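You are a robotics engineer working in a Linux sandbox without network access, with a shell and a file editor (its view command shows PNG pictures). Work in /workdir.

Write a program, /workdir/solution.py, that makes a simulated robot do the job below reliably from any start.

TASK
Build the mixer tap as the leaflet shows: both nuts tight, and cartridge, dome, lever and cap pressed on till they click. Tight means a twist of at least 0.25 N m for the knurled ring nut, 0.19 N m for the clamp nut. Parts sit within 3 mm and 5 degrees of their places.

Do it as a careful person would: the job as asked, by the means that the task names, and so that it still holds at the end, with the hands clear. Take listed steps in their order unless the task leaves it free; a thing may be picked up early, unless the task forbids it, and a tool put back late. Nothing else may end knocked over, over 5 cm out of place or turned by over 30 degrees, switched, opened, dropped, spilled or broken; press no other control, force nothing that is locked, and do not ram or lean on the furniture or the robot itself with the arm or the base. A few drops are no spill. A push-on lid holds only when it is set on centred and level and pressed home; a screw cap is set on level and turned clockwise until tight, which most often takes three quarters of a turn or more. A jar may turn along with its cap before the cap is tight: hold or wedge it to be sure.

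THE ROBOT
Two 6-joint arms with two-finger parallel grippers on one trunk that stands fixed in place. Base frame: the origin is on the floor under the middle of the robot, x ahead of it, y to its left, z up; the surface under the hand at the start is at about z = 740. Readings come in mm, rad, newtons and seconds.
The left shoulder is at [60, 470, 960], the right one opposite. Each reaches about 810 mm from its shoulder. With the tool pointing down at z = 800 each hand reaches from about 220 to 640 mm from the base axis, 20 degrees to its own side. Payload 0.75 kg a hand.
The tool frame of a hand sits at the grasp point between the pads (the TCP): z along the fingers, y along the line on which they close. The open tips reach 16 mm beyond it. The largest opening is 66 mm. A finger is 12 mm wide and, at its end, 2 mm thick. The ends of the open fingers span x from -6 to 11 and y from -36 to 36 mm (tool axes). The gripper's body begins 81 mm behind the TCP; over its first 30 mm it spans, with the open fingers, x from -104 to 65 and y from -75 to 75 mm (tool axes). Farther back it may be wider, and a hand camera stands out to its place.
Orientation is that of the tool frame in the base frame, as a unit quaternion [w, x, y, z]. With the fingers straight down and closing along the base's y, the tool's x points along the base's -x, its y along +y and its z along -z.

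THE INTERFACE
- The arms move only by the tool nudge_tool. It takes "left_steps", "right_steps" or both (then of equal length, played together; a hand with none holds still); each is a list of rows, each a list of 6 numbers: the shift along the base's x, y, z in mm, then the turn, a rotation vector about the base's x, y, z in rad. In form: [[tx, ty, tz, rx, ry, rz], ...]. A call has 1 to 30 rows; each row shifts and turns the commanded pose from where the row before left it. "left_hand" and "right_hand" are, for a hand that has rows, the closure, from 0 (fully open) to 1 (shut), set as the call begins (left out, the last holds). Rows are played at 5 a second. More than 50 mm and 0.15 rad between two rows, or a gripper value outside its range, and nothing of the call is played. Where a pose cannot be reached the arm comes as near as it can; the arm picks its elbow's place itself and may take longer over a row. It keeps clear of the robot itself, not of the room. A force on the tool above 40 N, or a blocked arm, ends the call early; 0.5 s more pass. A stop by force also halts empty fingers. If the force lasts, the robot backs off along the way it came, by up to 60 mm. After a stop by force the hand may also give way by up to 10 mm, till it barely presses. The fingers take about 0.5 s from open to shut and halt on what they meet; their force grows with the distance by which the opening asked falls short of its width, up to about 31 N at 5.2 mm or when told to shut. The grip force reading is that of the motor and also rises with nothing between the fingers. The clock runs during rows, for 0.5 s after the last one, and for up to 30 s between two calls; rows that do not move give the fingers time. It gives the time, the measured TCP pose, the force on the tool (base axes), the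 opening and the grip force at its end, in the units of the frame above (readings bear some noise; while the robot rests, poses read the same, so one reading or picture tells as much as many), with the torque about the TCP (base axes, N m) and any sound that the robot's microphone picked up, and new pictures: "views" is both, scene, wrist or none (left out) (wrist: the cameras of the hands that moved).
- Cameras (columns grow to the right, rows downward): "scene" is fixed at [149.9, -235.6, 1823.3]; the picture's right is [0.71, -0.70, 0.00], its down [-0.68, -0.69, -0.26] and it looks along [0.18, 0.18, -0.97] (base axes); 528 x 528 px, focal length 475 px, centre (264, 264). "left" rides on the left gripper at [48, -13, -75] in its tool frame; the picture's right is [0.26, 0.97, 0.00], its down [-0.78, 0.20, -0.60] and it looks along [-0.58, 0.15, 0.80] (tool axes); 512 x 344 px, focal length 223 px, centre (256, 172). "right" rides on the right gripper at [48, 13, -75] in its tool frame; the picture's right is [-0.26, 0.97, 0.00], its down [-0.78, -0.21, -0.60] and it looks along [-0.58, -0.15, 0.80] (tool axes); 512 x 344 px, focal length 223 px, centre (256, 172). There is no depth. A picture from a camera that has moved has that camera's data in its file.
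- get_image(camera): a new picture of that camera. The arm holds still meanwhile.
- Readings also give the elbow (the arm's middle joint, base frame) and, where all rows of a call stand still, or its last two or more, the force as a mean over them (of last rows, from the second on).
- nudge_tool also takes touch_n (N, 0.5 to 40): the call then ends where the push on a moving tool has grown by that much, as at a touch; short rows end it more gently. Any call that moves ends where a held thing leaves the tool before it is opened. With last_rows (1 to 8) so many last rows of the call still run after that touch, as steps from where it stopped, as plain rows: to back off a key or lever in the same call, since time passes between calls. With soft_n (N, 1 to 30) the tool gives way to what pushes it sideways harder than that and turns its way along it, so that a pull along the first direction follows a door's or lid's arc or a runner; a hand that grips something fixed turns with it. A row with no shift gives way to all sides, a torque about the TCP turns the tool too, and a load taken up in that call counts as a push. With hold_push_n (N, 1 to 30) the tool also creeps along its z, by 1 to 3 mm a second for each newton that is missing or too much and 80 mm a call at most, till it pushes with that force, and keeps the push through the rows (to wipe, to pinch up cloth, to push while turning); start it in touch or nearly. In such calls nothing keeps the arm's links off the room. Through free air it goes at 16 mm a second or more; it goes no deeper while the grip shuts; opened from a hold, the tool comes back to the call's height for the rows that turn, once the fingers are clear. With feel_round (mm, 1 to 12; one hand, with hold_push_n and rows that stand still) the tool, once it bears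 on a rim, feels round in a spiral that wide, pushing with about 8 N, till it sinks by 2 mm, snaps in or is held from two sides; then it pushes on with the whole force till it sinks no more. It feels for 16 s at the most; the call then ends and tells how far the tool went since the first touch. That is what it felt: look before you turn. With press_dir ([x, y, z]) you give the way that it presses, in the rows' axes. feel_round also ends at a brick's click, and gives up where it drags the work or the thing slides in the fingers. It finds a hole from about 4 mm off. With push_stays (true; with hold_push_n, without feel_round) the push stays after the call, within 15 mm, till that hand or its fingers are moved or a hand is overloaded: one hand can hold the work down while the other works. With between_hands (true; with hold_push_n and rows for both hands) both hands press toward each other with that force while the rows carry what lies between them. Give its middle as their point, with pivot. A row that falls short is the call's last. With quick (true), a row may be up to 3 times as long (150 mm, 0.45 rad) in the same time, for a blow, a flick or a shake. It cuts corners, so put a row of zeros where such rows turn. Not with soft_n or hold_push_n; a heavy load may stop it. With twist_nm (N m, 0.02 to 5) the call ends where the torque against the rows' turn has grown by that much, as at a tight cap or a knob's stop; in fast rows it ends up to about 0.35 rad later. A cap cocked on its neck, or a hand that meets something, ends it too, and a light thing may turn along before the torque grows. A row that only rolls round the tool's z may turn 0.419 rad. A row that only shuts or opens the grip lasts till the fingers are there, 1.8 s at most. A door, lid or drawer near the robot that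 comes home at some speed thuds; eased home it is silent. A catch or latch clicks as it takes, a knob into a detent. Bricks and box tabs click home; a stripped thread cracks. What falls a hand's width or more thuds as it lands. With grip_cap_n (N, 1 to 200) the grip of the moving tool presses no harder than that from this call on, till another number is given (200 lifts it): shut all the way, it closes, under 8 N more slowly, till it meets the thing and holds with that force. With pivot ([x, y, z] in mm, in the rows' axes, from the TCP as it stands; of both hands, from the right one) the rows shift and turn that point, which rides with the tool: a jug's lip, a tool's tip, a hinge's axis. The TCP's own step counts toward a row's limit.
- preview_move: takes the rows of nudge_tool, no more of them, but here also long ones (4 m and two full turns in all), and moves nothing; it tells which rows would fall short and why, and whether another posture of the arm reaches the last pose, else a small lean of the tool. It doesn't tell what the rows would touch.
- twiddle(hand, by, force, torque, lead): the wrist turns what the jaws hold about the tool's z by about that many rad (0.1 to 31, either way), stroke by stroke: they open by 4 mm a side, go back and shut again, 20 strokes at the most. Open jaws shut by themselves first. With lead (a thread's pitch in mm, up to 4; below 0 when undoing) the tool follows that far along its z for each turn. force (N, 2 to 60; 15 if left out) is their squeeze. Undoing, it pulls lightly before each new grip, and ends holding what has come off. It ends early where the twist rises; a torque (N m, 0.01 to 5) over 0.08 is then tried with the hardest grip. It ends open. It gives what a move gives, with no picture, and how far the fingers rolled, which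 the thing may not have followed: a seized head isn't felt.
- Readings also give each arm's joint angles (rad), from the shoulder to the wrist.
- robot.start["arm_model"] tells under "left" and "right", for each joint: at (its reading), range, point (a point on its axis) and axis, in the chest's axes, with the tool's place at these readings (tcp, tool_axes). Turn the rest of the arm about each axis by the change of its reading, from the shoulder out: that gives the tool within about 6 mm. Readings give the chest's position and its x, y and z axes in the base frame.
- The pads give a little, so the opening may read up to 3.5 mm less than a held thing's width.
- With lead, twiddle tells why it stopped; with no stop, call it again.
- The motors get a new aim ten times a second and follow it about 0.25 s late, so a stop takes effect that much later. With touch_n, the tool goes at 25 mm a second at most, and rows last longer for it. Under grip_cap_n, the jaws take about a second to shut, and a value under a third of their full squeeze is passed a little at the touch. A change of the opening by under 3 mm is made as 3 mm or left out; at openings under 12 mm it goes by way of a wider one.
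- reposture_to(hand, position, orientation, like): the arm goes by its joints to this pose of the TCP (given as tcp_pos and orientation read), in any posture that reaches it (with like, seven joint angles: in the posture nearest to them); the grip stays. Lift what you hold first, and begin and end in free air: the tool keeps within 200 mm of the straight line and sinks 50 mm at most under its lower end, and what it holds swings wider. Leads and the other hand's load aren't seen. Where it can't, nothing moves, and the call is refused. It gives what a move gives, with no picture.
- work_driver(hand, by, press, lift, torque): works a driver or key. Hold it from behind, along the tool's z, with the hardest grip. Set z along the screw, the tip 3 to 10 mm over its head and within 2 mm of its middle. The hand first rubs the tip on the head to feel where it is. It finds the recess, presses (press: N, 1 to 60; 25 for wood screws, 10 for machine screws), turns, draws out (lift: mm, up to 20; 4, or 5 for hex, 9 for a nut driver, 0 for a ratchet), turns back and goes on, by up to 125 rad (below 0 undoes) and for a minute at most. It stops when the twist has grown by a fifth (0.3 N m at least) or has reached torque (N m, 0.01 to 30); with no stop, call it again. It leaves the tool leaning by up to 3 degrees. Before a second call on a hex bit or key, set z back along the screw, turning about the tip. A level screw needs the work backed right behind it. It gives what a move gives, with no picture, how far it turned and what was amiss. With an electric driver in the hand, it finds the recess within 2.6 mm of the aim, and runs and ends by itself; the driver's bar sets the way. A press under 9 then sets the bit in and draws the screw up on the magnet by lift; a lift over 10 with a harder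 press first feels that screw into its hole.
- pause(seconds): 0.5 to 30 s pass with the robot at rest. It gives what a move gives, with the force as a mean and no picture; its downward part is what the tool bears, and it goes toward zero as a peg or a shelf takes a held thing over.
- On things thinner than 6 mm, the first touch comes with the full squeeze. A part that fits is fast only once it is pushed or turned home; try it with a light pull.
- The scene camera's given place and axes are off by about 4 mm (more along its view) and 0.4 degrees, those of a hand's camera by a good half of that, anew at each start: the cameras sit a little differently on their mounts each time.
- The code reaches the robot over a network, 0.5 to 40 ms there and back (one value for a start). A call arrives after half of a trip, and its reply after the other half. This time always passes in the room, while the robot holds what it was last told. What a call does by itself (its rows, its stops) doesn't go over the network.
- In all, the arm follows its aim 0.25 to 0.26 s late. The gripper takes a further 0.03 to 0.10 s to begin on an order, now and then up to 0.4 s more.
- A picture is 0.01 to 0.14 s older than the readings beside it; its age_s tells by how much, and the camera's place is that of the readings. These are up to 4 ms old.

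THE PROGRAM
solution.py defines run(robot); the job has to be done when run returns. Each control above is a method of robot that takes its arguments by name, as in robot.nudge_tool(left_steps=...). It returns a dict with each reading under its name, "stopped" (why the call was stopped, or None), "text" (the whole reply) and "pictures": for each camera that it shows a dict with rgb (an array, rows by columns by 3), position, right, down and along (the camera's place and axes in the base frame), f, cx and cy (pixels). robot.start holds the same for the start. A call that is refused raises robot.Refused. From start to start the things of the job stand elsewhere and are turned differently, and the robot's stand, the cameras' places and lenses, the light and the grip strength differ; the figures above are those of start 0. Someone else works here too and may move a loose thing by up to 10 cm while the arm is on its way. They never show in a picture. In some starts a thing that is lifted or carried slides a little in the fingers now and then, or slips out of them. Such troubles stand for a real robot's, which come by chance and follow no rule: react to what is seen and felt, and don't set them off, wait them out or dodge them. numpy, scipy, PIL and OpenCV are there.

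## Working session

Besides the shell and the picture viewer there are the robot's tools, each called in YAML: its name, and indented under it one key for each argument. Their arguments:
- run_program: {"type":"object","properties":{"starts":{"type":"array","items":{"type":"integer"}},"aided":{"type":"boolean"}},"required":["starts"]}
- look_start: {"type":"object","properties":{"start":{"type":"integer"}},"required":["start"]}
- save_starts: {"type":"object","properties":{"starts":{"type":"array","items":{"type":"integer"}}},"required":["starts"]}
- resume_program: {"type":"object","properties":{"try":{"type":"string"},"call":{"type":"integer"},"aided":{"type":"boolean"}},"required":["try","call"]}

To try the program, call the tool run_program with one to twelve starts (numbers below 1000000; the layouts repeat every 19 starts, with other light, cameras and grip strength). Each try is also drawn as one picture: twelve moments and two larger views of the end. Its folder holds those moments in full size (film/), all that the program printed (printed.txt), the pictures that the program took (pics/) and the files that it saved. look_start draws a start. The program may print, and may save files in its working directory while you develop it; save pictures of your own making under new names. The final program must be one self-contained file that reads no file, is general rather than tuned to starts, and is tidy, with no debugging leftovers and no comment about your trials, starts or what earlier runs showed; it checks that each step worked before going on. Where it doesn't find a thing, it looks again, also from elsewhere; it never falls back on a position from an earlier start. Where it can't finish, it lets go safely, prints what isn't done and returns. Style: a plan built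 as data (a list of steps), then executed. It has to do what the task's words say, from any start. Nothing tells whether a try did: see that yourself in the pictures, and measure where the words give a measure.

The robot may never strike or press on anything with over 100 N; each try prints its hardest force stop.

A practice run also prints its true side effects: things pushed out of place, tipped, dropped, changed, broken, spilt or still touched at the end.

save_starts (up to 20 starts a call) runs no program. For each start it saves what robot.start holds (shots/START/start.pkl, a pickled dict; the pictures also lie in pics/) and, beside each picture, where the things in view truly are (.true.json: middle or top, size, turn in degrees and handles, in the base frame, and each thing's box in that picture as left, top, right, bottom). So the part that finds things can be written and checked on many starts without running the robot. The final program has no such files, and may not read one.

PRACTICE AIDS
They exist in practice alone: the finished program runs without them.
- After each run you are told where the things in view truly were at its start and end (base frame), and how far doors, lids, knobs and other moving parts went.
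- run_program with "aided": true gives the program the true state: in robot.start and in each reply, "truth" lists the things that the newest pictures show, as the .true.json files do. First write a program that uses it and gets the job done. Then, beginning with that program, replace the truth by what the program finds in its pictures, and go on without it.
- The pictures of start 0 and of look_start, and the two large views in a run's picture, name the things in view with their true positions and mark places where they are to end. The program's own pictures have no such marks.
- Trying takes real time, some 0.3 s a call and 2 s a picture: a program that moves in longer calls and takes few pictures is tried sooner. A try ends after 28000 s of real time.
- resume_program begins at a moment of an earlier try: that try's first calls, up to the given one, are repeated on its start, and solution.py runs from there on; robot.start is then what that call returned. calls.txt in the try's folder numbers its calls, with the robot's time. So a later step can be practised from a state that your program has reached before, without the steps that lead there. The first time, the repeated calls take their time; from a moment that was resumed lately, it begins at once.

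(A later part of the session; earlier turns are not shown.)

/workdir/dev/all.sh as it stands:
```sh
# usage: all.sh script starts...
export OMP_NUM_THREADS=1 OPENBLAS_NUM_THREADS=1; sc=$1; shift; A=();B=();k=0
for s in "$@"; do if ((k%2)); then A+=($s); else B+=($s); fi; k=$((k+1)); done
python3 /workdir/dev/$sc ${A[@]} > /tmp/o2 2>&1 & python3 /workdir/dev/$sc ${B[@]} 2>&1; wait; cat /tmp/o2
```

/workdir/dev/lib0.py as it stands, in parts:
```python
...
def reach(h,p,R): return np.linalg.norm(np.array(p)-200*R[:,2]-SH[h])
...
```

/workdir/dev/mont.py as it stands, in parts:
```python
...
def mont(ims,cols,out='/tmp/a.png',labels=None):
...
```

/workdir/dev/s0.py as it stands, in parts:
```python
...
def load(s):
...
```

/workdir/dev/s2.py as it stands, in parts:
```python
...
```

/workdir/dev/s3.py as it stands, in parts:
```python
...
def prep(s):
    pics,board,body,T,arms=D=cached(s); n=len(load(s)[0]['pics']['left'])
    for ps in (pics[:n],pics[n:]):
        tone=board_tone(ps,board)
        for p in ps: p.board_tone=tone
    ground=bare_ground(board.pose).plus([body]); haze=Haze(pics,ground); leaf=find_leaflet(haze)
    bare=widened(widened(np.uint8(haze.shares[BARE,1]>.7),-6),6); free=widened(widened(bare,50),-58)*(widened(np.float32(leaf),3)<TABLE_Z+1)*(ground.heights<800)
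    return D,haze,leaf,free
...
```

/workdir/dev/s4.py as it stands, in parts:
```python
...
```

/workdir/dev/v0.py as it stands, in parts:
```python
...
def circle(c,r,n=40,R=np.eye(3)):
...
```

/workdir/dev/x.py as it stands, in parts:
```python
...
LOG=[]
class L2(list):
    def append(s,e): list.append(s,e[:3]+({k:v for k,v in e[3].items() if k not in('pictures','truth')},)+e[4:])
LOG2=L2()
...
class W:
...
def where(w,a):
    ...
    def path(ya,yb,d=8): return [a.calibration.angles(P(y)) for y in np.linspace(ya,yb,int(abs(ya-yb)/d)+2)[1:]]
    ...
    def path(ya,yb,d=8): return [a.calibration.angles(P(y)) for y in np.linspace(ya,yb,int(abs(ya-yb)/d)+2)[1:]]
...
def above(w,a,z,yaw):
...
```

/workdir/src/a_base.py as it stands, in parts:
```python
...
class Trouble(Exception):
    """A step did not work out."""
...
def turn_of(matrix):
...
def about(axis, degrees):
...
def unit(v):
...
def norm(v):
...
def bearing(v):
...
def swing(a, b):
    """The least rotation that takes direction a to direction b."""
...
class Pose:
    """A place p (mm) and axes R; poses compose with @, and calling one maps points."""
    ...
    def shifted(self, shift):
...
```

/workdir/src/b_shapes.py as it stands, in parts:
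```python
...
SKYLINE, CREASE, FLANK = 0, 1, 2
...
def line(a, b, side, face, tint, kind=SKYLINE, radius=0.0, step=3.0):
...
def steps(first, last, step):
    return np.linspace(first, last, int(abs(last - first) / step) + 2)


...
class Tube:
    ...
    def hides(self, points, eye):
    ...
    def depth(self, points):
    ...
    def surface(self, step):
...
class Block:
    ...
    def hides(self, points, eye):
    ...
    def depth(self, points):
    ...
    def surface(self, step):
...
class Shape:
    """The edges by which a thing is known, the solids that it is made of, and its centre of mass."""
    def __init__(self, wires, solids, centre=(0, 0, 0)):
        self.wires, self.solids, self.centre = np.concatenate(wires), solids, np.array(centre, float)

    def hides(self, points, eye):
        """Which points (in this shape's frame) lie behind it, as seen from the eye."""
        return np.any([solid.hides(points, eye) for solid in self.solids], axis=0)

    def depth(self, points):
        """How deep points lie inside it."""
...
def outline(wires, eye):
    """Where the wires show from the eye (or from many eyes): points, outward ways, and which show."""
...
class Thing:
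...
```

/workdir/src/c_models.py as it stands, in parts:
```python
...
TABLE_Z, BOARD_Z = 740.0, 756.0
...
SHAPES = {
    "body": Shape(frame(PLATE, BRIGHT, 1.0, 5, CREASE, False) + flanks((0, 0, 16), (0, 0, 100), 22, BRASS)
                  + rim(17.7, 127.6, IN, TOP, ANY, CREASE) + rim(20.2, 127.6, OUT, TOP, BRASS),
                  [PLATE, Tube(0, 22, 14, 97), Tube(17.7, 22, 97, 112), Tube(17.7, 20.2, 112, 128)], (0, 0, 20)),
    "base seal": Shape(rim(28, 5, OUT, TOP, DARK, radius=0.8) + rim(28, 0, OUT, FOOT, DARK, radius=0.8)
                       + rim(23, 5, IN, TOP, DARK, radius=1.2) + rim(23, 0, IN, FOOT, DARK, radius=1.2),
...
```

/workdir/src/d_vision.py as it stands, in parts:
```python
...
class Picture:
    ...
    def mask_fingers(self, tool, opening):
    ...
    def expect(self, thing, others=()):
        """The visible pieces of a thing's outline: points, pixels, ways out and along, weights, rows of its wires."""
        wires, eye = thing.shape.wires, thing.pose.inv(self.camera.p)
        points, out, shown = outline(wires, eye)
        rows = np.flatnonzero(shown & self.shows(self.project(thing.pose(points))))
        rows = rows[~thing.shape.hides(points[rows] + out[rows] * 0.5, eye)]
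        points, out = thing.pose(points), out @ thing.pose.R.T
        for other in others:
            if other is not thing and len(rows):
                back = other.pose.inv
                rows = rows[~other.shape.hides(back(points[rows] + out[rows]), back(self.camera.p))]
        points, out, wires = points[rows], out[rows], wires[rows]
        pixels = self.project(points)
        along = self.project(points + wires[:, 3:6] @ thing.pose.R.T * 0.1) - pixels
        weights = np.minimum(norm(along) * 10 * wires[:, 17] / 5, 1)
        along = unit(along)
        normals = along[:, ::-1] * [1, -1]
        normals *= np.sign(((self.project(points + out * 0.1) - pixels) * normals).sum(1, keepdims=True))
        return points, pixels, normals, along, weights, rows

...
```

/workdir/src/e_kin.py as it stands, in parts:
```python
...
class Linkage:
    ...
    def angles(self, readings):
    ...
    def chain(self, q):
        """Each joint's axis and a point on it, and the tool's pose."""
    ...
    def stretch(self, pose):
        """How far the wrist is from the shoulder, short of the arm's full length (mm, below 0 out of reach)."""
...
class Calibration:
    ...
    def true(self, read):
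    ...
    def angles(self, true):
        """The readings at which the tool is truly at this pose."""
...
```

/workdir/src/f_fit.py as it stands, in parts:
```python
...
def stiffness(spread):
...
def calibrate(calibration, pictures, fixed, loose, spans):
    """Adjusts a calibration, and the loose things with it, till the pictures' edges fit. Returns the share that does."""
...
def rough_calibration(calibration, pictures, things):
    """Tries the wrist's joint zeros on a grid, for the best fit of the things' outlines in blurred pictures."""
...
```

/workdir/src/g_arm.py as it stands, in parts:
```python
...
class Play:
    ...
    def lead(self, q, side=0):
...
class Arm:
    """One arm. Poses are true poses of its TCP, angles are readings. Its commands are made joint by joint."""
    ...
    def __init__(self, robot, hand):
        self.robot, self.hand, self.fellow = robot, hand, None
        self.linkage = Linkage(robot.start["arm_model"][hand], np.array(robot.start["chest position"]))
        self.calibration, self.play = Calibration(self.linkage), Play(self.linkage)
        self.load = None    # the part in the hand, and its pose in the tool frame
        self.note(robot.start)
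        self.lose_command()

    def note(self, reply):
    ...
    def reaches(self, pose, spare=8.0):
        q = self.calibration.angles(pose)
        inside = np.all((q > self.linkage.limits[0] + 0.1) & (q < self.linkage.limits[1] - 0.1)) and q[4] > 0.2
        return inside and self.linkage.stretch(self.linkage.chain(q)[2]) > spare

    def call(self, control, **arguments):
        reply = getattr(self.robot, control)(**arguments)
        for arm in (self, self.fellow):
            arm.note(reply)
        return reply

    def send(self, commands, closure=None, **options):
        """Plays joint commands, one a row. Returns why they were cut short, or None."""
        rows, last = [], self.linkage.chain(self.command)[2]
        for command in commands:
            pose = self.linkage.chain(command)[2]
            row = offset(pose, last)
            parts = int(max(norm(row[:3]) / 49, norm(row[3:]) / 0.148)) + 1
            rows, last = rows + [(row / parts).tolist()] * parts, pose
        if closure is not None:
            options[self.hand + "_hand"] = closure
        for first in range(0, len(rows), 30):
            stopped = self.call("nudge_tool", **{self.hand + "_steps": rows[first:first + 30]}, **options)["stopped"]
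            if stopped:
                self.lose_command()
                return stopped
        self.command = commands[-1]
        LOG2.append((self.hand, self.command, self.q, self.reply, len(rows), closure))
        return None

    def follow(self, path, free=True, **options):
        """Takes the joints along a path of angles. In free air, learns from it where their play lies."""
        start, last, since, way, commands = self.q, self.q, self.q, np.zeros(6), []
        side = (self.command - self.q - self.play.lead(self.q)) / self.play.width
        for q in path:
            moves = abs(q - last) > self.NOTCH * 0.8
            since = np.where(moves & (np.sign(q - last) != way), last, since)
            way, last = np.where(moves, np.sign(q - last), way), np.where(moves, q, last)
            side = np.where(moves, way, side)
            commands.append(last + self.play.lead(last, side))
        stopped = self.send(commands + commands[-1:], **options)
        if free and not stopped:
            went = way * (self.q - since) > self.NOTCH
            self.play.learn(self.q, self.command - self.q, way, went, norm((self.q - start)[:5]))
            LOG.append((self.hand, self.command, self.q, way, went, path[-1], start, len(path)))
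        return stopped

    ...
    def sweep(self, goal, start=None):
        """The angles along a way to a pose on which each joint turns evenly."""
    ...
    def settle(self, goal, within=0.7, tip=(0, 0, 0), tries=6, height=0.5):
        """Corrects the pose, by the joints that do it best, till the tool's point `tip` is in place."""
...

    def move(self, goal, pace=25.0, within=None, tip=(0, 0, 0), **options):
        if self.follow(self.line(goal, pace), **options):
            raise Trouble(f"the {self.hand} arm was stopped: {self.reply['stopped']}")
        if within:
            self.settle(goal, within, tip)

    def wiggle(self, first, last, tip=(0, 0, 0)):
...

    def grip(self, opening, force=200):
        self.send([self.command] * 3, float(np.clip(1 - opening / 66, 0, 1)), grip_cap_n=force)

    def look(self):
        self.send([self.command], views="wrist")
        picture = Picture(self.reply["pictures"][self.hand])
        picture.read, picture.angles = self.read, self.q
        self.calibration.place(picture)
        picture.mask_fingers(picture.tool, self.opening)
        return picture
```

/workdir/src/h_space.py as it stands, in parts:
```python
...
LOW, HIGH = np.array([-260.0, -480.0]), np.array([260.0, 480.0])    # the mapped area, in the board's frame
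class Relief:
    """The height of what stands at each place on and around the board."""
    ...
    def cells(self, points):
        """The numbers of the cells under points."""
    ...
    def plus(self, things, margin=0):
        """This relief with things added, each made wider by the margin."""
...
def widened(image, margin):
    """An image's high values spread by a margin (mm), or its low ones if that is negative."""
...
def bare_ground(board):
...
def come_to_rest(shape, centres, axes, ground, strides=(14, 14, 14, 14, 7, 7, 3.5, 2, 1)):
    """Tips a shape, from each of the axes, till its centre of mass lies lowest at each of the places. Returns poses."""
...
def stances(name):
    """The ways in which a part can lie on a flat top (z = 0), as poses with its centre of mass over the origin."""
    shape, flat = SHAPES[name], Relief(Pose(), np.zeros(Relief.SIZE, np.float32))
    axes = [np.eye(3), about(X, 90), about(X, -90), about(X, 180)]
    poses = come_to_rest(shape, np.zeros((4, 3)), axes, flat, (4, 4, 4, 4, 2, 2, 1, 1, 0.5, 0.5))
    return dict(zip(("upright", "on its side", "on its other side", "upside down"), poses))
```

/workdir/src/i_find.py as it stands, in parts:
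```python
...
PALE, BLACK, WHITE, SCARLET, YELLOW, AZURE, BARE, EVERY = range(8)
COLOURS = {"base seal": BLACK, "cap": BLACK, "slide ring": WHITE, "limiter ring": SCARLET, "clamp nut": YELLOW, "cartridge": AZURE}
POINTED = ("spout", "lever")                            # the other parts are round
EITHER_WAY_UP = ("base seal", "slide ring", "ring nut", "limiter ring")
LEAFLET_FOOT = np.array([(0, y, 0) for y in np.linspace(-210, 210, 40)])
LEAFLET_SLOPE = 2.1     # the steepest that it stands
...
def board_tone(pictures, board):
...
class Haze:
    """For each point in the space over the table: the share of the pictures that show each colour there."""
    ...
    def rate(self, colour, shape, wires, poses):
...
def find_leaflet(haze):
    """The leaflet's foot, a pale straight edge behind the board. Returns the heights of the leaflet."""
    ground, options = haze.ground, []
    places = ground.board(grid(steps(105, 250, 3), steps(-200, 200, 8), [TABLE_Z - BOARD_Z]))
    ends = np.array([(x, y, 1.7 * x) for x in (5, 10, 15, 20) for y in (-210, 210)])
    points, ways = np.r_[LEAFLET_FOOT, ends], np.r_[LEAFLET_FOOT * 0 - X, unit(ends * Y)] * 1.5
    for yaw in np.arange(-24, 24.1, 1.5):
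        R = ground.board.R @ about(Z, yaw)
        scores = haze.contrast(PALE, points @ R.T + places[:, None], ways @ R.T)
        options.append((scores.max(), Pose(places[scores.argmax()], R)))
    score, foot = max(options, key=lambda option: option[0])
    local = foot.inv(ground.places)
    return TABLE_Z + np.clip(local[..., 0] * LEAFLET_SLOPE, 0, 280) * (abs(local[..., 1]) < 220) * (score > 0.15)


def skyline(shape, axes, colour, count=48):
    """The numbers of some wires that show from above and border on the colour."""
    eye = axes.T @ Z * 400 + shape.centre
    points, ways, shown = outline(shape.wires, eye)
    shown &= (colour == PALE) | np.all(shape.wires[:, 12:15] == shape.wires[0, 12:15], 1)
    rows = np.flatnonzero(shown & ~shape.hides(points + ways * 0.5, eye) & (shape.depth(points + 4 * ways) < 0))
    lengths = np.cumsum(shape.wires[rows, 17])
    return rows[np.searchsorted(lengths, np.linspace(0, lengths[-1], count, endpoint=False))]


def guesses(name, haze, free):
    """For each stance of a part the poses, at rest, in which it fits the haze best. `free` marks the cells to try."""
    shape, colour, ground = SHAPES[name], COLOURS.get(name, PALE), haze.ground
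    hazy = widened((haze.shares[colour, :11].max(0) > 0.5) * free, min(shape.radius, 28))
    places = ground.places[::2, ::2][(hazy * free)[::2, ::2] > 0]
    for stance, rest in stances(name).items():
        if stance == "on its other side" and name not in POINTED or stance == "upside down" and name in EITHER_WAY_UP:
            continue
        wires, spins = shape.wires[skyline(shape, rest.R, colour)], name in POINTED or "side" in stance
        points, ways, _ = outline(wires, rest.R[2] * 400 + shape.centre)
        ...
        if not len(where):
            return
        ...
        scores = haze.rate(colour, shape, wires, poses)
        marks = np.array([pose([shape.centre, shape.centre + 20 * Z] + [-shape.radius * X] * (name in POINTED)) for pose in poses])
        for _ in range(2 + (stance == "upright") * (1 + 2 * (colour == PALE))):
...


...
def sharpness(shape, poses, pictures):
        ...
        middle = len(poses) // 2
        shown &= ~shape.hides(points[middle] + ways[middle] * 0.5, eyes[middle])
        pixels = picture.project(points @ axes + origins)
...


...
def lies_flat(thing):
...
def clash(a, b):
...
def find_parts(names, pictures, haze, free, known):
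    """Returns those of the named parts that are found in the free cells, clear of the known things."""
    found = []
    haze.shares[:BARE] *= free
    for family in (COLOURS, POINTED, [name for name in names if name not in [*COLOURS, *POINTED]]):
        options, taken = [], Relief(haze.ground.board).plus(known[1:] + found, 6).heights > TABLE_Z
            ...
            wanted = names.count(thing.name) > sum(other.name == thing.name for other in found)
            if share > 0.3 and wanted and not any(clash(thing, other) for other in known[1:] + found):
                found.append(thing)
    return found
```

```bash
cd /workdir; export OMP_NUM_THREADS=1 OPENBLAS_NUM_THREADS=1
cat > /tmp/t.py <<'E'
import sys; sys.path.insert(0,'/workdir/dev')
from s3 import *
ims=[]
for s in (19,21,24,26):
    D,haze,leaf,free=prep(s); pics,board,body,T,arms=D; t=[t for t in T if t['name']=='spout'][0]; sh=SHAPES['spout']
    if t['tilt']: ex=about(Z,t['yaw'])@X; ex=unit(ex+Z*0.085); ez=np.cross(ex,Z); ez=unit(ez*np.sign(ez[0])); R=np.c_[ex,np.cross(ez,ex),ez]
    else: R=about(Z,90)
    pose=Pose(t['centre']-R@[-87,0,31],R); rest=come_to_rest(sh,[pose(sh.centre)],[R],haze.ground)[0]; w=sh.wires[skyline(sh,R,PALE)]
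    print(s,haze.rate(PALE,sh,w,[pose,rest]),pose.gap(rest),free.take(haze.ground.cells(pose(sh.centre))))
    im=cv2.resize(np.uint8(np.stack([haze.shares[PALE,5 if t['tilt'] else 10]*250,haze.shares[PALE,7 if t['tilt'] else 12]*250,free*100],-1)),None,fx=4,fy=4,interpolation=0)
    pts,ways,_=outline(w,R[2]*400+sh.centre)
    for c in haze.ground.cells(pose(pts)): cv2.circle(im,(int(c%480*4+2),int(c//480*4+2)),2,(255,0,255),-1)
    i,j=divmod(haze.ground.cells(t['centre']),480); ims.append(im[4*i-130:4*i+130,4*j-290:4*j+290][::-1,::-1])
mont(ims,2)
E
python3 /tmp/t.py
```

```text
19 [0.36 0.36] (np.float64(0.0606069858265053), 1.1076119882249574e-07) 1
21 [0.06 0.06] (np.float64(0.06044476203450121), 1.782334363251525e-07) 1
24 [0.21 0.21] (np.float64(0.060992507969446726), 1.0835447421776085e-07) 0
26 [0.53 0.53] (np.float64(0.00018170261096635507), 1.4371378995176756e-18) 1
```

View /tmp/a.png

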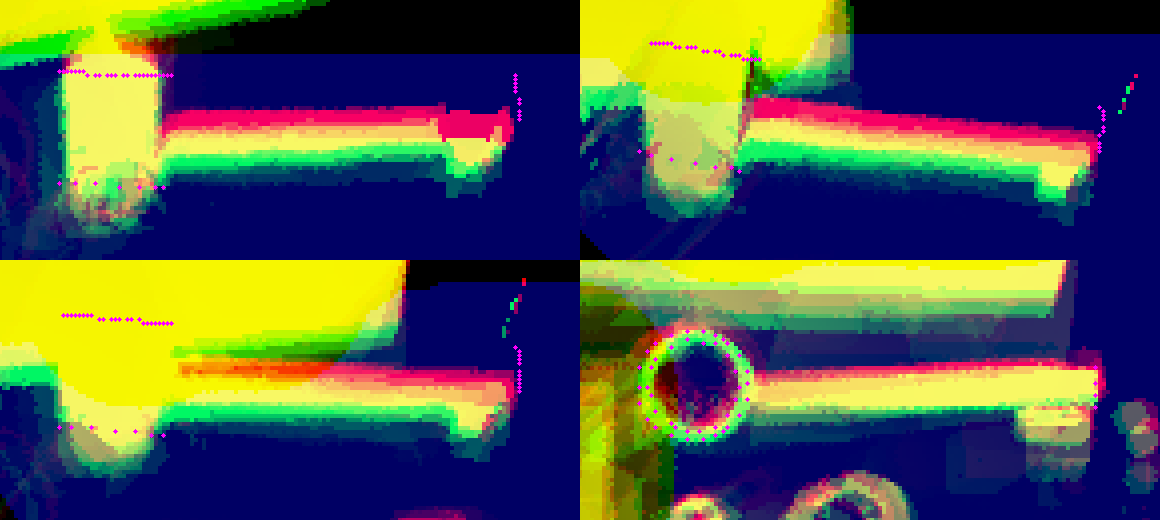

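```bash
cd /workdir; export OMP_NUM_THREADS=1 OPENBLAS_NUM_THREADS=1
python3 - <<'E'
s=open('src/b_shapes.py').read()
s=s.replace('''        self.wires, self.solids, self.centre = np.concatenate(wires), solids, np.array(centre, float)
''','''        self.wires, self.solids, self.centre = np.concatenate(wires), solids, np.array(centre, float)

    @staticmethod
    def beside(wires, points, ways):
        """Points just off the outline. What shows of a chrome cylinder is narrower than it is."""
        return points + ways * (0.5 + 0.25 * wires[:, 15:16] * (wires[:, 16:17] == FLANK))
''')
open('src/b_shapes.py','w').write(s)
s=open('src/d_vision.py').read()
s=s.replace("thing.shape.hides(points[rows] + out[rows] * 0.5, eye)","thing.shape.hides(Shape.beside(wires, points, out)[rows], eye)")
open('src/d_vision.py','w').write(s)
s=open('src/i_find.py').read()
s=s.replace("~shape.hides(points + ways * 0.5, eye) & (shape.depth(points + 4 * ways) < 0))","~shape.hides(beside, eye) & (shape.depth(beside + 3.5 * ways) < 0))").replace("    shown &= (colour == PALE)","    beside = Shape.beside(shape.wires, points, ways)\n    shown &= (colour == PALE)")
s=s.replace("shape.hides(points[middle] + ways[middle] * 0.5, eyes[middle])","shape.hides(Shape.beside(wires, points[middle], ways[middle]), eyes[middle])")
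s=s.replace('''def skyline(''','''def find_table(haze):
    """Which cells lie over the table, near enough to the board."""
    bare = widened(widened(np.uint8(haze.shares[BARE, 1] > 0.7), -10), 10)
    hull = cv2.convexHull(max(cv2.findContours(bare, cv2.RETR_EXTERNAL, cv2.CHAIN_APPROX_SIMPLE)[0], key=cv2.contourArea))
    return widened(cv2.fillConvexPoly(np.zeros_like(bare), hull, 1), -8) * (abs(haze.ground.board.inv(haze.ground.places)[..., 1]) < 430)


def skyline(''')
open('src/i_find.py','w').write(s)
s=open('dev/s3.py').read()
s=s.replace("bare=widened(widened(np.uint8(haze.shares[BARE,1]>.7),-6),6); free=widened(widened(bare,50),-58)*","free=find_table(haze)*")
open('dev/s3.py','w').write(s)
E
bash dev/all.sh s3.py $(seq 19 28)
```

```text
cpu 4.2 22.9 19 spout 2.3/0.43/0.30 |0.74/0.72 |0.56/0.75
cpu 4.1 25.0 21 spout 2.6/0.50/0.38 |0.88/0.75 |0.56/0.79
cpu 4.5 27.0 23 base seal 0.3/0.54/0.23 
   BAD spout d4.1 tilt 2/0 sh 0.48 near [0.48 0.3 ] dome 0.6/0.48/0.32 lever 0.7/0.44/0.32 |0.78/0.56 |0.53/0.63
cpu 5.7 35.6 25 
   BAD spout d3.1 tilt 1/0 sh 0.52 near [0.52] |0.81/0.67 |0.65/0.69
cpu 5.2 29.7 27 spout 1.4/0.54/0.32 |0.86/0.71 |0.55/0.83
cpu 4.2 23.6 20 spout 2.5/0.48/0.33 dome 0.3/0.54/0.36 |0.80/0.61 |0.68/0.64
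cpu 4.2 24.3 22 spout 2.2/0.53/0.35 |0.81/0.58 |0.60/0.77
cpu 4.4 24.5 24 
   BAD spout d3.1 tilt 90/90 sh 0.47 near [0.47] dome 1.8/0.49/0.30 |0.67/0.58 |0.48/0.76
cpu 5.4 29.9 26 spout 2.4/0.56/0.40 cartridge 0.7/0.51/0.05 
   BAD cap d3.4 tilt 156/180 sh 0.52 near [0.52 0.5 ] |0.64/0.39 |0.54/0.69
cpu 4.6 34.4 28 base seal 0.5/0.51/0.27 spout 2.4/0.53/0.26 dome 0.6/0.54/0.23 |0.64/0.43 |0.64/0.61
```

```bash
cd /workdir; export OMP_NUM_THREADS=1 OPENBLAS_NUM_THREADS=1
sed -i 's/shape.centre + 20 \* Z\]/shape.centre + 45 * Z]/' src/i_find.py
cat > src/j_grasp.py <<'E'


# ---------------------------------------------------------------- ways to hold the parts

TIP = 16.0          # the finger tips lie this far beyond the TCP
HOUSING = [Block((-32, -77, -200), (32, 77, -72)), Block((-118, -32, -160), (-30, 32, -78)), Block((25, -32, -110), (68, 32, -60))]
FINGER = np.array([(-75, -28, 24, 28), (-45, -28, 24, 28), (-28, -20, 14, 25), (-15, -14, 12, 14), (0, -8, 10, 6),
                   (TIP, -6, 6, 3)])      # z, least and greatest x, thickness


def facing(yaw, lean=0.0):
    """The tool's axes when its camera looks toward the bearing `yaw`, and its fingers lean that way."""
    return about(Z, yaw) @ about(Y, -lean) @ DOWN


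@functools.cache
def gripper(opening):
    """Points on the gripper, in the tool frame, and how far each should stay above things."""
    levels = np.r_[np.arange(TIP, -30, -5.0), np.arange(-35, -75, -10.0)]
    low, high, thick = (np.interp(levels, FINGER[:, 0], FINGER[:, k]) for k in (1, 2, 3))
    fingers = [np.c_[x, side * (opening / 2 + y), levels]
               for side in (1, -1) for x in (low, (low + high) / 2, high) for y in (0 * thick, thick)]
    points = np.concatenate(fingers + [block.surface(16) for block in HOUSING])
    return np.float32(points), np.float32(np.interp(points[:, 2], [-60, -10, 5], [7, 2, -1]))


@dataclass(eq=False)
class Pinch:
    """A round stretch of a part, from height `low` to `high` along an axis, that the fingers can close on."""
    width: float        # as the opening reads when it is held
    low: float
    high: float
    beyond: float       # how far the tips go past the middle of their touch
    spins: tuple = tuple(range(0, 360, 15))
    leans: tuple = tuple(range(-175, 181, 5))
    axis: Pose = Pose()
    aside: float = 0.0  # for a ring's wall: its distance from the axis

    @property
    def opening(self):
        return min(66, round(self.width + (14 if self.aside else 20)))

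    def tool(self, spin, lean):
        R = facing(spin, lean)
        room = -self.beyond * R[2, 2] + math.copysign(6 * R[2, 0], -R[2, 2])
        height = np.clip((self.low if R[2, 2] <= 0 else self.high) + room, self.low, self.high)
        return self.axis @ Pose(Z * height + R @ [0, self.aside, self.beyond - TIP], R)


# The first pinch of a part is the one with which it goes on the tap.
PINCHES = {
    "base seal": [Pinch(4.5, 0.3, 4.5, 3.5, leans=tuple(range(-40, 41, 5)), aside=25.5)],
    "base ring": [Pinch(57, 1.5, 9, 5)],
    "slide ring": [Pinch(53.5, 0.8, 6.2, 4)],
    "spout": [Pinch(55, 43.5, 54, 6, spins=(45, 60, 75, 90, 105, 120, 135, 225, 240, 255, 270, 285, 300, 315),
                    leans=tuple(range(-35, 36, 5))),
              Pinch(21, 33, 33, 10, tuple(range(0, 360, 5)), (-90, 90), Pose(PIPE[0], swing(Z, PIPE[1] - PIPE[0])))],
    "ring nut": [Pinch(54.5, 2.5, 10.5, 6)],
    "cartridge": [Pinch(22.5, 40, 49, 6, leans=tuple(range(-35, 36, 5))), Pinch(33, 20, 34, 10)],
    "clamp nut": [Pinch(47.5, 6, 18, 10)],
    "limiter ring": [Pinch(30.5, 1, 7.2, 4)],
    "dome": [Pinch(54.5, 8, 22, 10)],
    "lever": [Pinch(43, 4, 17, 10)],
    "cap": [Pinch(22.6, 1.2, 8.5, 4)],
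}


@dataclass(eq=False)
class Grasp:
    pinch: Pinch
    lean: int
    tool: Pose      # in the part's frame
    kind: tuple     # grasps of one kind differ only by a turn of a round part about its axis


@functools.cache
def grasps(name):
    found, shape = [], SHAPES[name]
    for number, pinch in enumerate(PINCHES[name]):
        points = gripper(pinch.opening)[0]
        points = np.r_[points, points[points[:, 2] > 0] - Z * 12]
        for spin, lean in itertools.product(pinch.spins, pinch.leans):
            tool = pinch.tool(spin, lean)
            if name not in POINTED or shape.depth(tool(points)).max() < -1.5:
                found.append(Grasp(pinch, lean, tool, (number, lean, spin * (name in POINTED))))
    return found


def slant(pose):
    """How far a tool is from pointing straight down (degrees)."""
    return math.degrees(math.acos(np.clip(-pose.R[2, 2], -1, 1)))


def backed(tool, distance):
    return tool.shifted(-tool.z * distance)


def clears(relief, tool, opening):
    points, margins = gripper(opening)
    points = tool(points)
    return (relief.at(points) + margins - points[:, 2]).max() < 0


@functools.cache
def set_down_grasps(name, stance):
    """The grasps with which a part can be set down on a flat top, in a stance."""
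    rest, usable = stances(name)[stance], []
    for grasp in grasps(name):
        tool, (points, margins) = rest @ grasp.tool, gripper(grasp.pinch.opening)
        level = abs(tool.R[2, 1]) < (0.8 if name in POINTED else 0.05)
        if level and slant(tool) < 56 and (tool(points)[:, 2] - margins).min() > 0:
            usable.append(grasp)
    return usable
E
python3 - <<'E'
s=open('/workdir/src/g_arm.py').read()
s=s.replace('''        self.load = None    # the part in the hand, and its pose in the tool frame
''','''        self.load = None
        self.sounds, self.tone = [], None
''')
s=s.replace('''        inside = np.all((q > self.linkage.limits[0] + 0.1) & (q < self.linkage.limits[1] - 0.1)) and q[4] > 0.2
        return inside and self.linkage.stretch(self.linkage.chain(q)[2]) > spare
''','''        inside = np.all((q > self.linkage.limits[0] + 0.15) & (q < self.linkage.limits[1] - 0.15)) and q[4] > 0.3
        return inside and self.spare(pose) > spare

    def spare(self, pose):
        return self.linkage.stretch(pose.shifted(-self.calibration.values[6:9])) - 3

    def drawn_in(self, pose, spare=10.0):
        """A pose, shifted level toward the shoulder if it is beyond reach."""
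        for _ in range(3):
            way = unit((self.linkage.shoulder - pose.p + self.linkage.hand * pose.z) * [1, 1, 0])
            pose = pose.shifted(way * max(0, spare - self.spare(pose)))
        return pose

    def azimuth(self, point):
        return bearing(point - self.linkage.shoulder)
''')
s=s.replace('''            arm.note(reply)
        return reply''','''            arm.note(reply)
        self.sounds += [text for text in reply["text"].splitlines() if text.startswith("heard")]
        return reply''')
s=s.replace("        picture.read, picture.angles = self.read, self.q\n","        picture.read, picture.angles, picture.board_tone = self.read, self.q, self.tone\n")
s=s.replace("        LOG2.append((self.hand, self.command, self.q, self.reply, len(rows), closure))\n","").replace("            LOG.append((self.hand, self.command, self.q, way, went, path[-1], start, len(path)))\n","")
open('/workdir/src/g_arm.py','w').write(s)
E
grep -rh "heard" runs/02[3-9]*/printed.txt | head -5 | cut -c1-220; python3 - <<'E'
import sys; sys.path.insert(0,'/workdir/dev')
from s0 import *
d,arms,T=load(19); print(np.degrees(arms['right'].linkage.limits)); print(d['pics']['right'][0]['text'][-420:]); print([k for k in d['pics']['right'][0] if not k.startswith(('left','right'))])
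t0=time.time()
for n in PINCHES: print(n,len(grasps(n)),{s:sorted({g.kind[:2] for g in set_down_grasps(n,s)})[::max(1,len({g.kind[:2] for g in set_down_grasps(n,s)})-1)] for s in ('upright','on its side')})
print(time.time()-t0)
E
```

```text
86 [ 1.57  0.67 97.54  0.83 -0.3 ] [ 2.9  1.  15.5] heard: snap
   f 25 [  1.13  -0.63 113.6   -0.03   0.26] [-1.7 -1.7 23.8] heard: snap
   f 20 [ -0.08   0.48 152.02   0.68  -0.13] [ 2.3  2.5 22.8] heard: snap
   z 168 [  1.18   0.38 171.95   0.35  -0.08] [-0.9 -1.2  7.3] heard: snap
[[-175.    -92.77   -9.22 -175.   -105.   -175.  ]
 [ 175.     81.22  166.78  175.    126.    175.  ]]
rist_force: [-7.5, -5.3, 0.1]
right_mean force: [-7.78, -4.99, -0.38]
right_torque: [-0.06, 0.05, 0.01]
right_gripper_width: 65.9
right_finger_force: 0.0
right_joint angles: [0.585, 0.412, 0.0, 1.426, 0.094, 1.45, 0.565]
right_elbow: [206.0, -374.0, 1210.8]
right joints allow a turn about the tool's z of: [2.443, -3.491]
chest position: [0.1, 0.0, 960.2]
chest axes: [[1.0, 0.0, 0.0], [0.0, 1.0, 0.0], [0.0, 0.0, 1.0]]
['stopped', 'text', 'clock', 'chest position', 'chest axes', 'truth', 'pictures']
base seal 408 {'upright': [(0, -20), (0, 20)], 'on its side': []}
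base ring 1728 {'upright': [(0, -35), (0, 45)], 'on its side': []}
slide ring 1728 {'upright': [(0, -35), (0, 45)], 'on its side': []}
spout 354 {'upright': [(0, -35), (1, 90)], 'on its side': [(0, -35), (1, 90)]}
ring nut 1728 {'upright': [(0, -35), (0, 45)], 'on its side': []}
cartridge 2088 {'upright': [(0, -35), (1, 55)], 'on its side': []}
clamp nut 1728 {'upright': [(0, -35), (0, 50)], 'on its side': []}
limiter ring 1728 {'upright': [(0, -35), (0, 45)], 'on its side': [(0, -130), (0, 140)]}
dome 1728 {'upright': [(0, -40), (0, 50)], 'on its side': [(0, -130), (0, 145)]}
lever 895 {'upright': [(0, -35), (0, 45)], 'on its side': []}
cap 1728 {'upright': [(0, -35), (0, 45)], 'on its side': [(0, -125), (0, 135)]}
2.251246452331543
```

```bash
cd /workdir; export OMP_NUM_THREADS=1 OPENBLAS_NUM_THREADS=1
python3 - <<'E'
s=open('src/h_space.py').read()
s=s.replace("(4, 4, 4, 4, 2, 2, 1, 1, 0.5, 0.5))","(4, 4, 4, 4, 2, 2, 1, 1, 0.5, 0.5) * (name in POINTED))")
open('src/h_space.py','w').write(s)
s=open('src/i_find.py').read()
a='''POINTED = ("spout", "lever")                            # the other parts are round
EITHER_WAY_UP = ("base seal", "slide ring", "ring nut", "limiter ring")
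'''
s=s.replace(a,'')
s=s.replace("    haze.shares[:BARE] *= free\n","")
s=s.replace("            if share > 0.3 and wanted and not any(clash(thing, other) for other in known[1:] + found):\n                found.append(thing)","            if share > 0.3 and wanted and not any(clash(thing, other) for other in known[1:] + found):\n                found.append(thing)")
s=s.replace('''    """Returns those of the named parts that are found in the free cells, clear of the known things."""
    found = []
''','''    """Returns those of the named parts that are found in the free cells, clear of the known things."""
    found = []
    haze.shares[:BARE] *= widened(free, 2)
''').replace("widened(free, 2)","free")
open('src/i_find.py','w').write(s)
open('src/c_models.py','a').write(a.replace('                            #','      #'))
E
cat > src/k_bench.py <<'E'


# ---------------------------------------------------------------- the bench: what is where, and moving over it

# Views of the whole workplace by the left arm (the right arm's are mirrored): aim on the board, bearing, lean.
SURVEY = ((0, 170, 0, -10), (130, 190, 35, 0), (0, 320, 40, -10), (-30, 290, 90, -10), (120, 250, -10, 0), (-130, 290, 0, -25),
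          (0, 200, -90, -10), (-120, 90, -60, -20), (-170, 0, -85, -10), (25, 0, -45, 0), (-60, -100, -70, 10))


@dataclass(eq=False)
class Load:
    thing: Thing
    grasp: Grasp
    pose: Pose      # of the part, in the tool frame


class Bench:
    def __init__(self, robot):
        self.robot = robot
        self.arms = [Arm(robot, hand) for hand in HANDS]
        self.arms[0].fellow, self.arms[1].fellow = self.arms[::-1]
        self.board = self.body = None
        self.loose, self.fitted = [], []

    @property
    def known(self):
        return [self.board, self.body] + self.fitted + self.loose

    @property
    def ground(self):
        return self.bare.plus([self.body])

    def relief(self, without=None, margin=4):
        return self.fixed.plus([thing for thing in self.known[1:] if thing is not without], margin)

    # ---- moving

    def park(self, arm):
        rest = Pose([250, math.copysign(450, arm.linkage.shoulder[1]), 1050], DOWN)
        if arm.pose.gap(rest)[0] > 40:
            if self.board is None:
                arm.go(arm.sweep(rest))
            else:
                self.travel(arm, rest, park=False)

    def travel(self, arm, goal, park=True):
        """Takes the tool to a pose in the open, by the lowest way that clears everything."""
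        if park:
            self.park(arm.fellow)
        start, points = arm.pose, gripper(round(arm.opening))[0][::2]
        relief = self.relief(arm.load and arm.load.thing, 14)
        if arm.load:
            points = np.r_[points, arm.load.pose(arm.load.thing.shape.surface(8))]
        for height in min(start.p[2], goal.p[2]) + np.arange(0, 331, 22):
            ends = [arm.drawn_in(pose.shifted(Z * max(0, height - pose.p[2]))) for pose in (start, goal)]
            path = arm.sweep(ends[1], arm.calibration.angles(ends[0]))
            on_the_way = [arm.calibration.true(arm.linkage.chain(q)[2]) for q in steps(arm.calibration.angles(ends[0]), path[-1], 0.04)]
            if max(relief.lift(pose(points)) for pose in on_the_way) < -14:
                break
        up, down = (arm.line(b, 25, a) * (a.gap(b)[0] > 3) for a, b in ((start, ends[0]), (ends[1], goal)))
        arm.go(up + path + down)

    # ---- looking

    def view(self, arm, aim, yaw, lean=-10, height=260):
        """A picture of a place, from above. Returns none if the arm cannot get there."""
        relief = self.relief(margin=20)
        for lean, lift in itertools.product(range(lean, 45, 5), (0, 40)):
            R = facing(yaw, lean)
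            ray = R @ about(Y, -20) @ Z
            tool = Pose(aim + ray * (height + lift) / ray[2] - R @ [48, 0, -75], R)
            if arm.reaches(tool, 15) and relief.lift(tool(gripper(66)[0])) < -22:
                self.travel(arm, tool)
                return [arm.look()]
        return []

    def look_over(self, arm):
        side = np.sign(arm.linkage.shoulder[1])
        return sum((self.view(arm, self.board.pose([x, y * side, 0]), yaw * side, lean) for x, y, yaw, lean in SURVEY), [])

    def find_board(self):
        """Finds the board from the scene camera. Till more is known, keeps well clear of all on it and behind it."""
        for arm in self.arms:
            self.park(arm)
        board, share = find_board([Picture(self.robot.get_image(camera="scene")["pictures"]["scene"])])
        if share < 0.3:
            raise Trouble("the board is not in sight")
        self.board, self.body = board, Thing("body", SHAPES["body"], board.pose @ Pose([25, 0, 0]))
        self.bare = bare_ground(board.pose)
        behind = board.pose.inv(self.bare.places)[..., 0] - 135
        self.fixed = Relief(board.pose, np.float32(np.clip(TABLE_Z + behind * LEAFLET_SLOPE, 885, 1020)))

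    def survey(self, names):
        """Looks over everything with both hands' cameras, calibrates the arms on the board, and finds the parts."""
        pictures = []
        for arm in self.arms:
            views, things = self.look_over(arm), [self.board, self.body]
            rough_calibration(arm.calibration, views, things)
            calibrate(arm.calibration, views, things, [], (16, 12, 8, 6))
            if calibrate(arm.calibration, views, things[:1], things[1:], (4, 3, 2, 2)) < 0.45:
                arm.calibration.values[:] = 0
                raise Trouble(f"the {arm.hand} camera's pictures do not fit the board")
            arm.tone = board_tone(views, self.board)
            for picture in views:
                picture.board_tone = arm.tone
                picture.mask_fingers(picture.tool, arm.opening)
            pictures += views
        haze = Haze(pictures, self.ground)
        leaflet, table = find_leaflet(haze), find_table(haze)
        self.table = table * (widened(leaflet, 3) < TABLE_Z + 1)
        self.loose = find_parts(names, pictures, haze, self.table * (haze.ground.heights < 800), self.known[:2])
        parts = Relief(self.board.pose).plus(self.loose, 14).heights > TABLE_Z
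        clutter = (haze.shares[BARE, :6].max(0) < 0.3) & ~parts & (widened(self.bare.heights, 8) < BOARD_Z)
        clutter = widened(widened(np.uint8(clutter), -4), 8) * 21 + (1 - table) * 2
        beyond = abs(self.board.pose.inv(self.bare.places)[..., 1]) > HIGH[1] - 4
        self.fixed = Relief(self.board.pose, np.float32(np.max(
            [self.bare.heights, widened(leaflet, 6), TABLE_Z + clutter + 60 * beyond], axis=0)))

    def search(self, name, near=None):
        """Looks for a part again: about the place where it was, then everywhere."""
        for everywhere in (False, True)[near is None:]:
            pictures = []
            if everywhere:
                for arm in self.arms:
                    pictures += self.look_over(arm)
            else:
                arm = min(self.arms, key=lambda arm: norm(near - arm.linkage.shoulder))
                aim = np.r_[near[:2], BOARD_Z]
                for turn_by, lean in ((-50, -10), (0, 5), (50, -10), (0, -20)):
                    pictures += self.view(arm, aim, arm.azimuth(aim) + turn_by, lean)
            if pictures:
                haze = Haze(pictures, self.ground)
                free = self.table * (haze.ground.heights < 800)
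                if not everywhere:
                    free = free * (norm((self.bare.places - near)[..., :2]) < 190)
                found = find_parts([name], pictures, haze, free, self.known)
                if found:
                    self.loose += found
                    return found[0]
        raise Trouble(f"the {name} is not in sight")

    def see_again(self, thing, picture):
        """Corrects a loose part's pose from a close picture. Returns whether it is still about there."""
        seen = Thing(thing.name, thing.shape, thing.pose)
        spread = (3, 3, 0.1, 0.05, 0.05, 3) if lies_flat(thing) else (2, 2, 1, 1.5, 1.5, 2)
        share = fit(seen, [picture], spread, (9, 6, 4, 3, 2), [other for other in self.known if other is not thing])
        NOTE("see", thing.name, share, seen.pose.p - thing.pose.p, np.degrees(turn_of(seen.pose.R @ thing.pose.R.T)), pic=(picture, [seen]))
        if share > 0.27:
            thing.pose = seen.pose
        return share > 0.27

    def see_load(self, arm, picture=None):
        """Checks that the part is still in the hand, and sees how it sits there."""
        picture, load = picture or arm.look(), arm.load
        if abs(arm.opening - load.grasp.pinch.width) > min(3.5, load.grasp.pinch.width * 0.6):
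            raise Trouble(f"the {load.thing.name} has slipped out of the {arm.hand} hand")
        load.thing.pose = picture.tool @ load.pose
        seen, R = Thing(load.thing.name, load.thing.shape, load.thing.pose), np.kron(np.eye(2), picture.tool.R)
        share = fit(seen, [picture], R @ stiffness((2, 0.4, 2, 0.7, 3, 2)) @ R.T, (9, 6, 4, 3, 2), [self.body] + self.fitted)
        NOTE("load", seen.name, arm.opening, share, (picture.tool.inv @ seen.pose).p - load.pose.p, np.degrees(turn_of(seen.pose.R @ load.thing.pose.R.T)) @ picture.tool.R, pic=(picture, [seen]))
        if share > 0.35:
            load.thing.pose, load.pose = seen.pose, picture.tool.inv @ seen.pose

    # ---- picking up and setting down

    def picks(self, arm, thing, relief, kinds=None):
        """The grasps with which an arm can take a part where it lies, each with its cost, the cheapest first."""
        options = []
        for grasp in grasps(thing.name):
            if kinds is not None and grasp.kind not in kinds or thing.pose.R[2] @ grasp.tool.z > -0.55:
                continue
            tool, opening = thing.pose @ grasp.tool, grasp.pinch.opening
            poses = [tool, backed(tool, 20), backed(tool, 42)]
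            if (arm.spare(tool) > 8 and all(clears(relief, pose, opening) for pose in poses) and clears(relief, poses[2], 66)
                    and arm.reaches(tool) and arm.reaches(poses[2], 4)):
                cramped = sum(not clears(relief, tool.shifted(5 * way), opening) for way in (X, -X, Y, -Y))
                roll = abs(math.degrees(arm.calibration.angles(tool)[5]))
                options.append((0.5 * slant(tool) + 40 * abs(tool.R[2, 1]) + 3 * cramped + max(0, roll - 60) / 15, grasp))
        return sorted(options, key=lambda option: option[0])

    def pick(self, arm, thing, grasp):
        """Takes a part up. Returns False, with the hand empty, if it no longer lies where it did."""
        before, opening = thing.pose, grasp.pinch.opening
        arm.open(66)
        self.travel(arm, backed(thing.pose @ grasp.tool, 42))
        if not self.see_again(thing, arm.look()):
            self.loose.remove(thing)
            self.search(thing.name, thing.centre)
            return False
        tool = thing.pose @ grasp.tool
        if thing.pose.gap(before)[0] > 7 or not arm.reaches(tool, 4):
            return False
        arm.open(opening)
        self.approach(arm, tool)
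        held = arm.pose.inv @ thing.pose
        NOTE("at", arm.hand, grasp.kind, slant(tool), arm.pose.p - tool.p, arm.force)
        arm.shut()
        planned = grasp.tool.inv
        held = held.turned(swing(held.R @ planned.R[1], Y) if thing.name not in POINTED else np.eye(3), held(grasp.tool(Z * TIP)))
        arm.load = Load(thing, grasp, held.shifted(-Y * held(grasp.tool(Z * TIP))[1]))
        if abs(arm.opening - grasp.pinch.width) > min(3.5, grasp.pinch.width * 0.6):
            raise Trouble(f"the fingers closed to {arm.opening:.0f} mm on the {thing.name}")
        arm.move(arm.drawn_in(arm.pose.shifted(Z * 24)), 6)
        return True

    @staticmethod
    def approach(arm, tool):
        tip = Z * TIP
        arm.move(backed(tool, 22), 8)
        arm.move(backed(tool, 12), 5)
        arm.settle(backed(tool, 12), 1.0, tip, height=0.15 + slant(tool) / 60)
        arm.move(tool, 4)
        arm.settle(tool, 1.1, tip, 4, height=0.8)

    def set_down(self, arm, rest):
        """Puts the part in the hand down, in the pose `rest`."""
        load = arm.load
        thing, planned = load.thing, rest @ load.grasp.tool
        self.travel(arm, arm.drawn_in(planned.shifted(Z * 22)))
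        self.see_load(arm)
        tool = rest @ load.pose.inv
        if not (arm.reaches(tool, 3) and clears(self.relief(thing), tool.shifted(Z * 3), load.grasp.pinch.opening)):
            tool = planned.shifted(Z * self.ground.lift((planned @ load.pose)(thing.shape.surface(4))))
        arm.move(tool.shifted(Z * 7), 5)
        arm.settle(tool.shifted(Z * 7), 1.5, load.pose.p, 3)
        arm.follow(arm.line(tool.shifted(-Z), 2.5), free=False)
        NOTE("down", thing.name, (arm.pose @ load.pose).p - rest.p, arm.force)
        self.let_go(arm)
        thing.pose = come_to_rest(thing.shape, [thing.centre], [rest.R], self.ground, ())[0]
        arm.open(66)
        if not self.see_again(thing, arm.look()):
            self.loose.remove(thing)
            self.search(thing.name, thing.centre)

    @staticmethod
    def let_go(arm, way=None):
        """Opens the fingers without a push on the part, and draws them back."""
        load, arm.load = arm.load, None
        arm.relax()
        load.thing.pose = arm.pose @ load.pose
        arm.open(load.grasp.pinch.opening)
        goal = arm.drawn_in(backed(arm.pose, 42) if way is None else arm.pose.shifted(way))
        if arm.follow(arm.line(goal, 8)):
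            arm.move(goal, 8)

    def rests(self, name, stance, relief, room):
        """The poses in which a part could be set down with room around it."""
        rest, level = stances(name)[stance], np.maximum(widened(relief.heights, room), widened(self.bare.heights, 6))
        level[(level > widened(self.bare.heights, -6)) | (level > BOARD_Z)] = np.nan
        places = self.bare.places[::6, ::6][np.isfinite(level[::6, ::6])]
        for yaw in range(0, 360, 360 if stance == "upright" and name not in POINTED else 15):
            turned = Pose(R=self.board.pose.R @ about(Z, yaw)) @ rest
            under = level.take(relief.cells(turned(SHAPES[name].surface(12)) + places[:, None]))
            for place in places[np.all(under == places[:, 2:], axis=1)]:
                yield turned.shifted(place)

    def plan_shift(self, thing, stance, relief, good):
        """The cheapest way to take a part and set it down in a stance, at a place that is `good`: arm, grasp, pose."""
        variants, picks = set_down_grasps(thing.name, stance), {}
        for arm in self.arms:
            for cost, grasp in self.picks(arm, thing, self.relief(thing), {variant.kind for variant in variants})[::-1]:
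                picks[arm, grasp.kind] = cost, grasp
        ways = [(arm, variant, *picks[arm, variant.kind]) for arm in self.arms for variant in variants if (arm, variant.kind) in picks]
        inside = cv2.distanceTransform(np.uint8(self.table), cv2.DIST_L2, 3) * Relief.CELL
        for room in (20, 8) if ways else ():
            rests = list(self.rests(thing.name, stance, relief, room))
            if not rests:
                continue
            origins, axes = np.array([rest.p for rest in rests]), np.array([rest.R for rest in rests])
            centres = origins + axes @ thing.shape.centre
            toll = norm(centres - thing.centre) / 60 + np.maximum(0, 55 - inside.take(relief.cells(centres))) / 4
            costs = np.empty((len(ways), len(rests)), np.float32)
            for row, (arm, variant, cost, _) in zip(costs, ways):
                reach = norm(origins + axes @ backed(variant.tool, arm.linkage.hand).p - arm.linkage.shoulder)
                roll = (axes @ variant.tool.R[:, 0] * unit(origins - arm.linkage.shoulder)).sum(1)
                row[:] = (cost + toll + 0.3 * slant(rests[0] @ variant.tool) + 2 * roll
                          + np.where(reach < arm.linkage.upper + arm.linkage.fore - 20, 0, np.inf))
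            verdicts = {}
            for index in np.argsort(costs, None)[:min(np.isfinite(costs).sum(), 300000)]:
                (arm, variant, _, grasp), rest = ways[index // len(rests)], rests[index % len(rests)]
                if verdicts.get(rest, True):
                    tool = rest @ variant.tool
                    if all(clears(relief, pose, opening) and arm.reaches(pose)
                           for pose, opening in ((tool, grasp.pinch.opening + 6), (backed(tool, 42), 66))):
                        verdicts[rest] = good(Thing(thing.name, thing.shape, rest), relief)
                        if verdicts[rest]:
                            return arm, grasp, tool @ grasp.tool.inv
        return None
E
python3 - <<'E'
s=open('/workdir/src/b_shapes.py').read()
s=s.replace("int(abs(last - first) / step) + 2)","int(np.max(np.abs(np.subtract(last, first))) / step) + 2)")
open('/workdir/src/b_shapes.py','w').write(s)
s=open('/workdir/src/g_arm.py').read()
s=s.replace('''    def move(self, goal, pace=25.0, within=None, tip=(0, 0, 0), **options):
        if self.follow(self.line(goal, pace), **options):
            raise Trouble(f"the {self.hand} arm was stopped: {self.reply['stopped']}")
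        if within:
            self.settle(goal, within, tip)
''','''    def go(self, path):
        if self.follow(path):
            raise Trouble(f"the {self.hand} arm was stopped: {self.reply['stopped']}")

    def move(self, goal, pace=25.0):
        self.go(self.line(goal, pace))

    def relax(self):
        """Takes off any push."""
        self.send([self.q + self.play.lead(self.q)] * 2)
''')
s=s.replace('''    def grip(self, opening, force=200):
        self.send([self.command] * 3, float(np.clip(1 - opening / 66, 0, 1)), grip_cap_n=force)
''','''    def open(self, opening):
        if abs(self.opening - opening) > 1.5:
            self.send([self.command] * 3, 1 - opening / 66)

    def shut(self):
        self.send([self.command] * 5, 1.0)
''')
open('/workdir/src/g_arm.py','w').write(s)
s=open('/workdir/src/i_find.py').read()
s=s.replace("return TABLE_Z + np.clip(local[..., 0] * LEAFLET_SLOPE, 0, 280) * (abs(local[..., 1]) < 220) * (score > 0.15)","return np.float32(TABLE_Z + np.clip(local[..., 0] * LEAFLET_SLOPE, 0, 280) * (abs(local[..., 1]) < 220) * (score > 0.15))")
open('/workdir/src/i_find.py','w').write(s)
E
```

```text
(no output)
```

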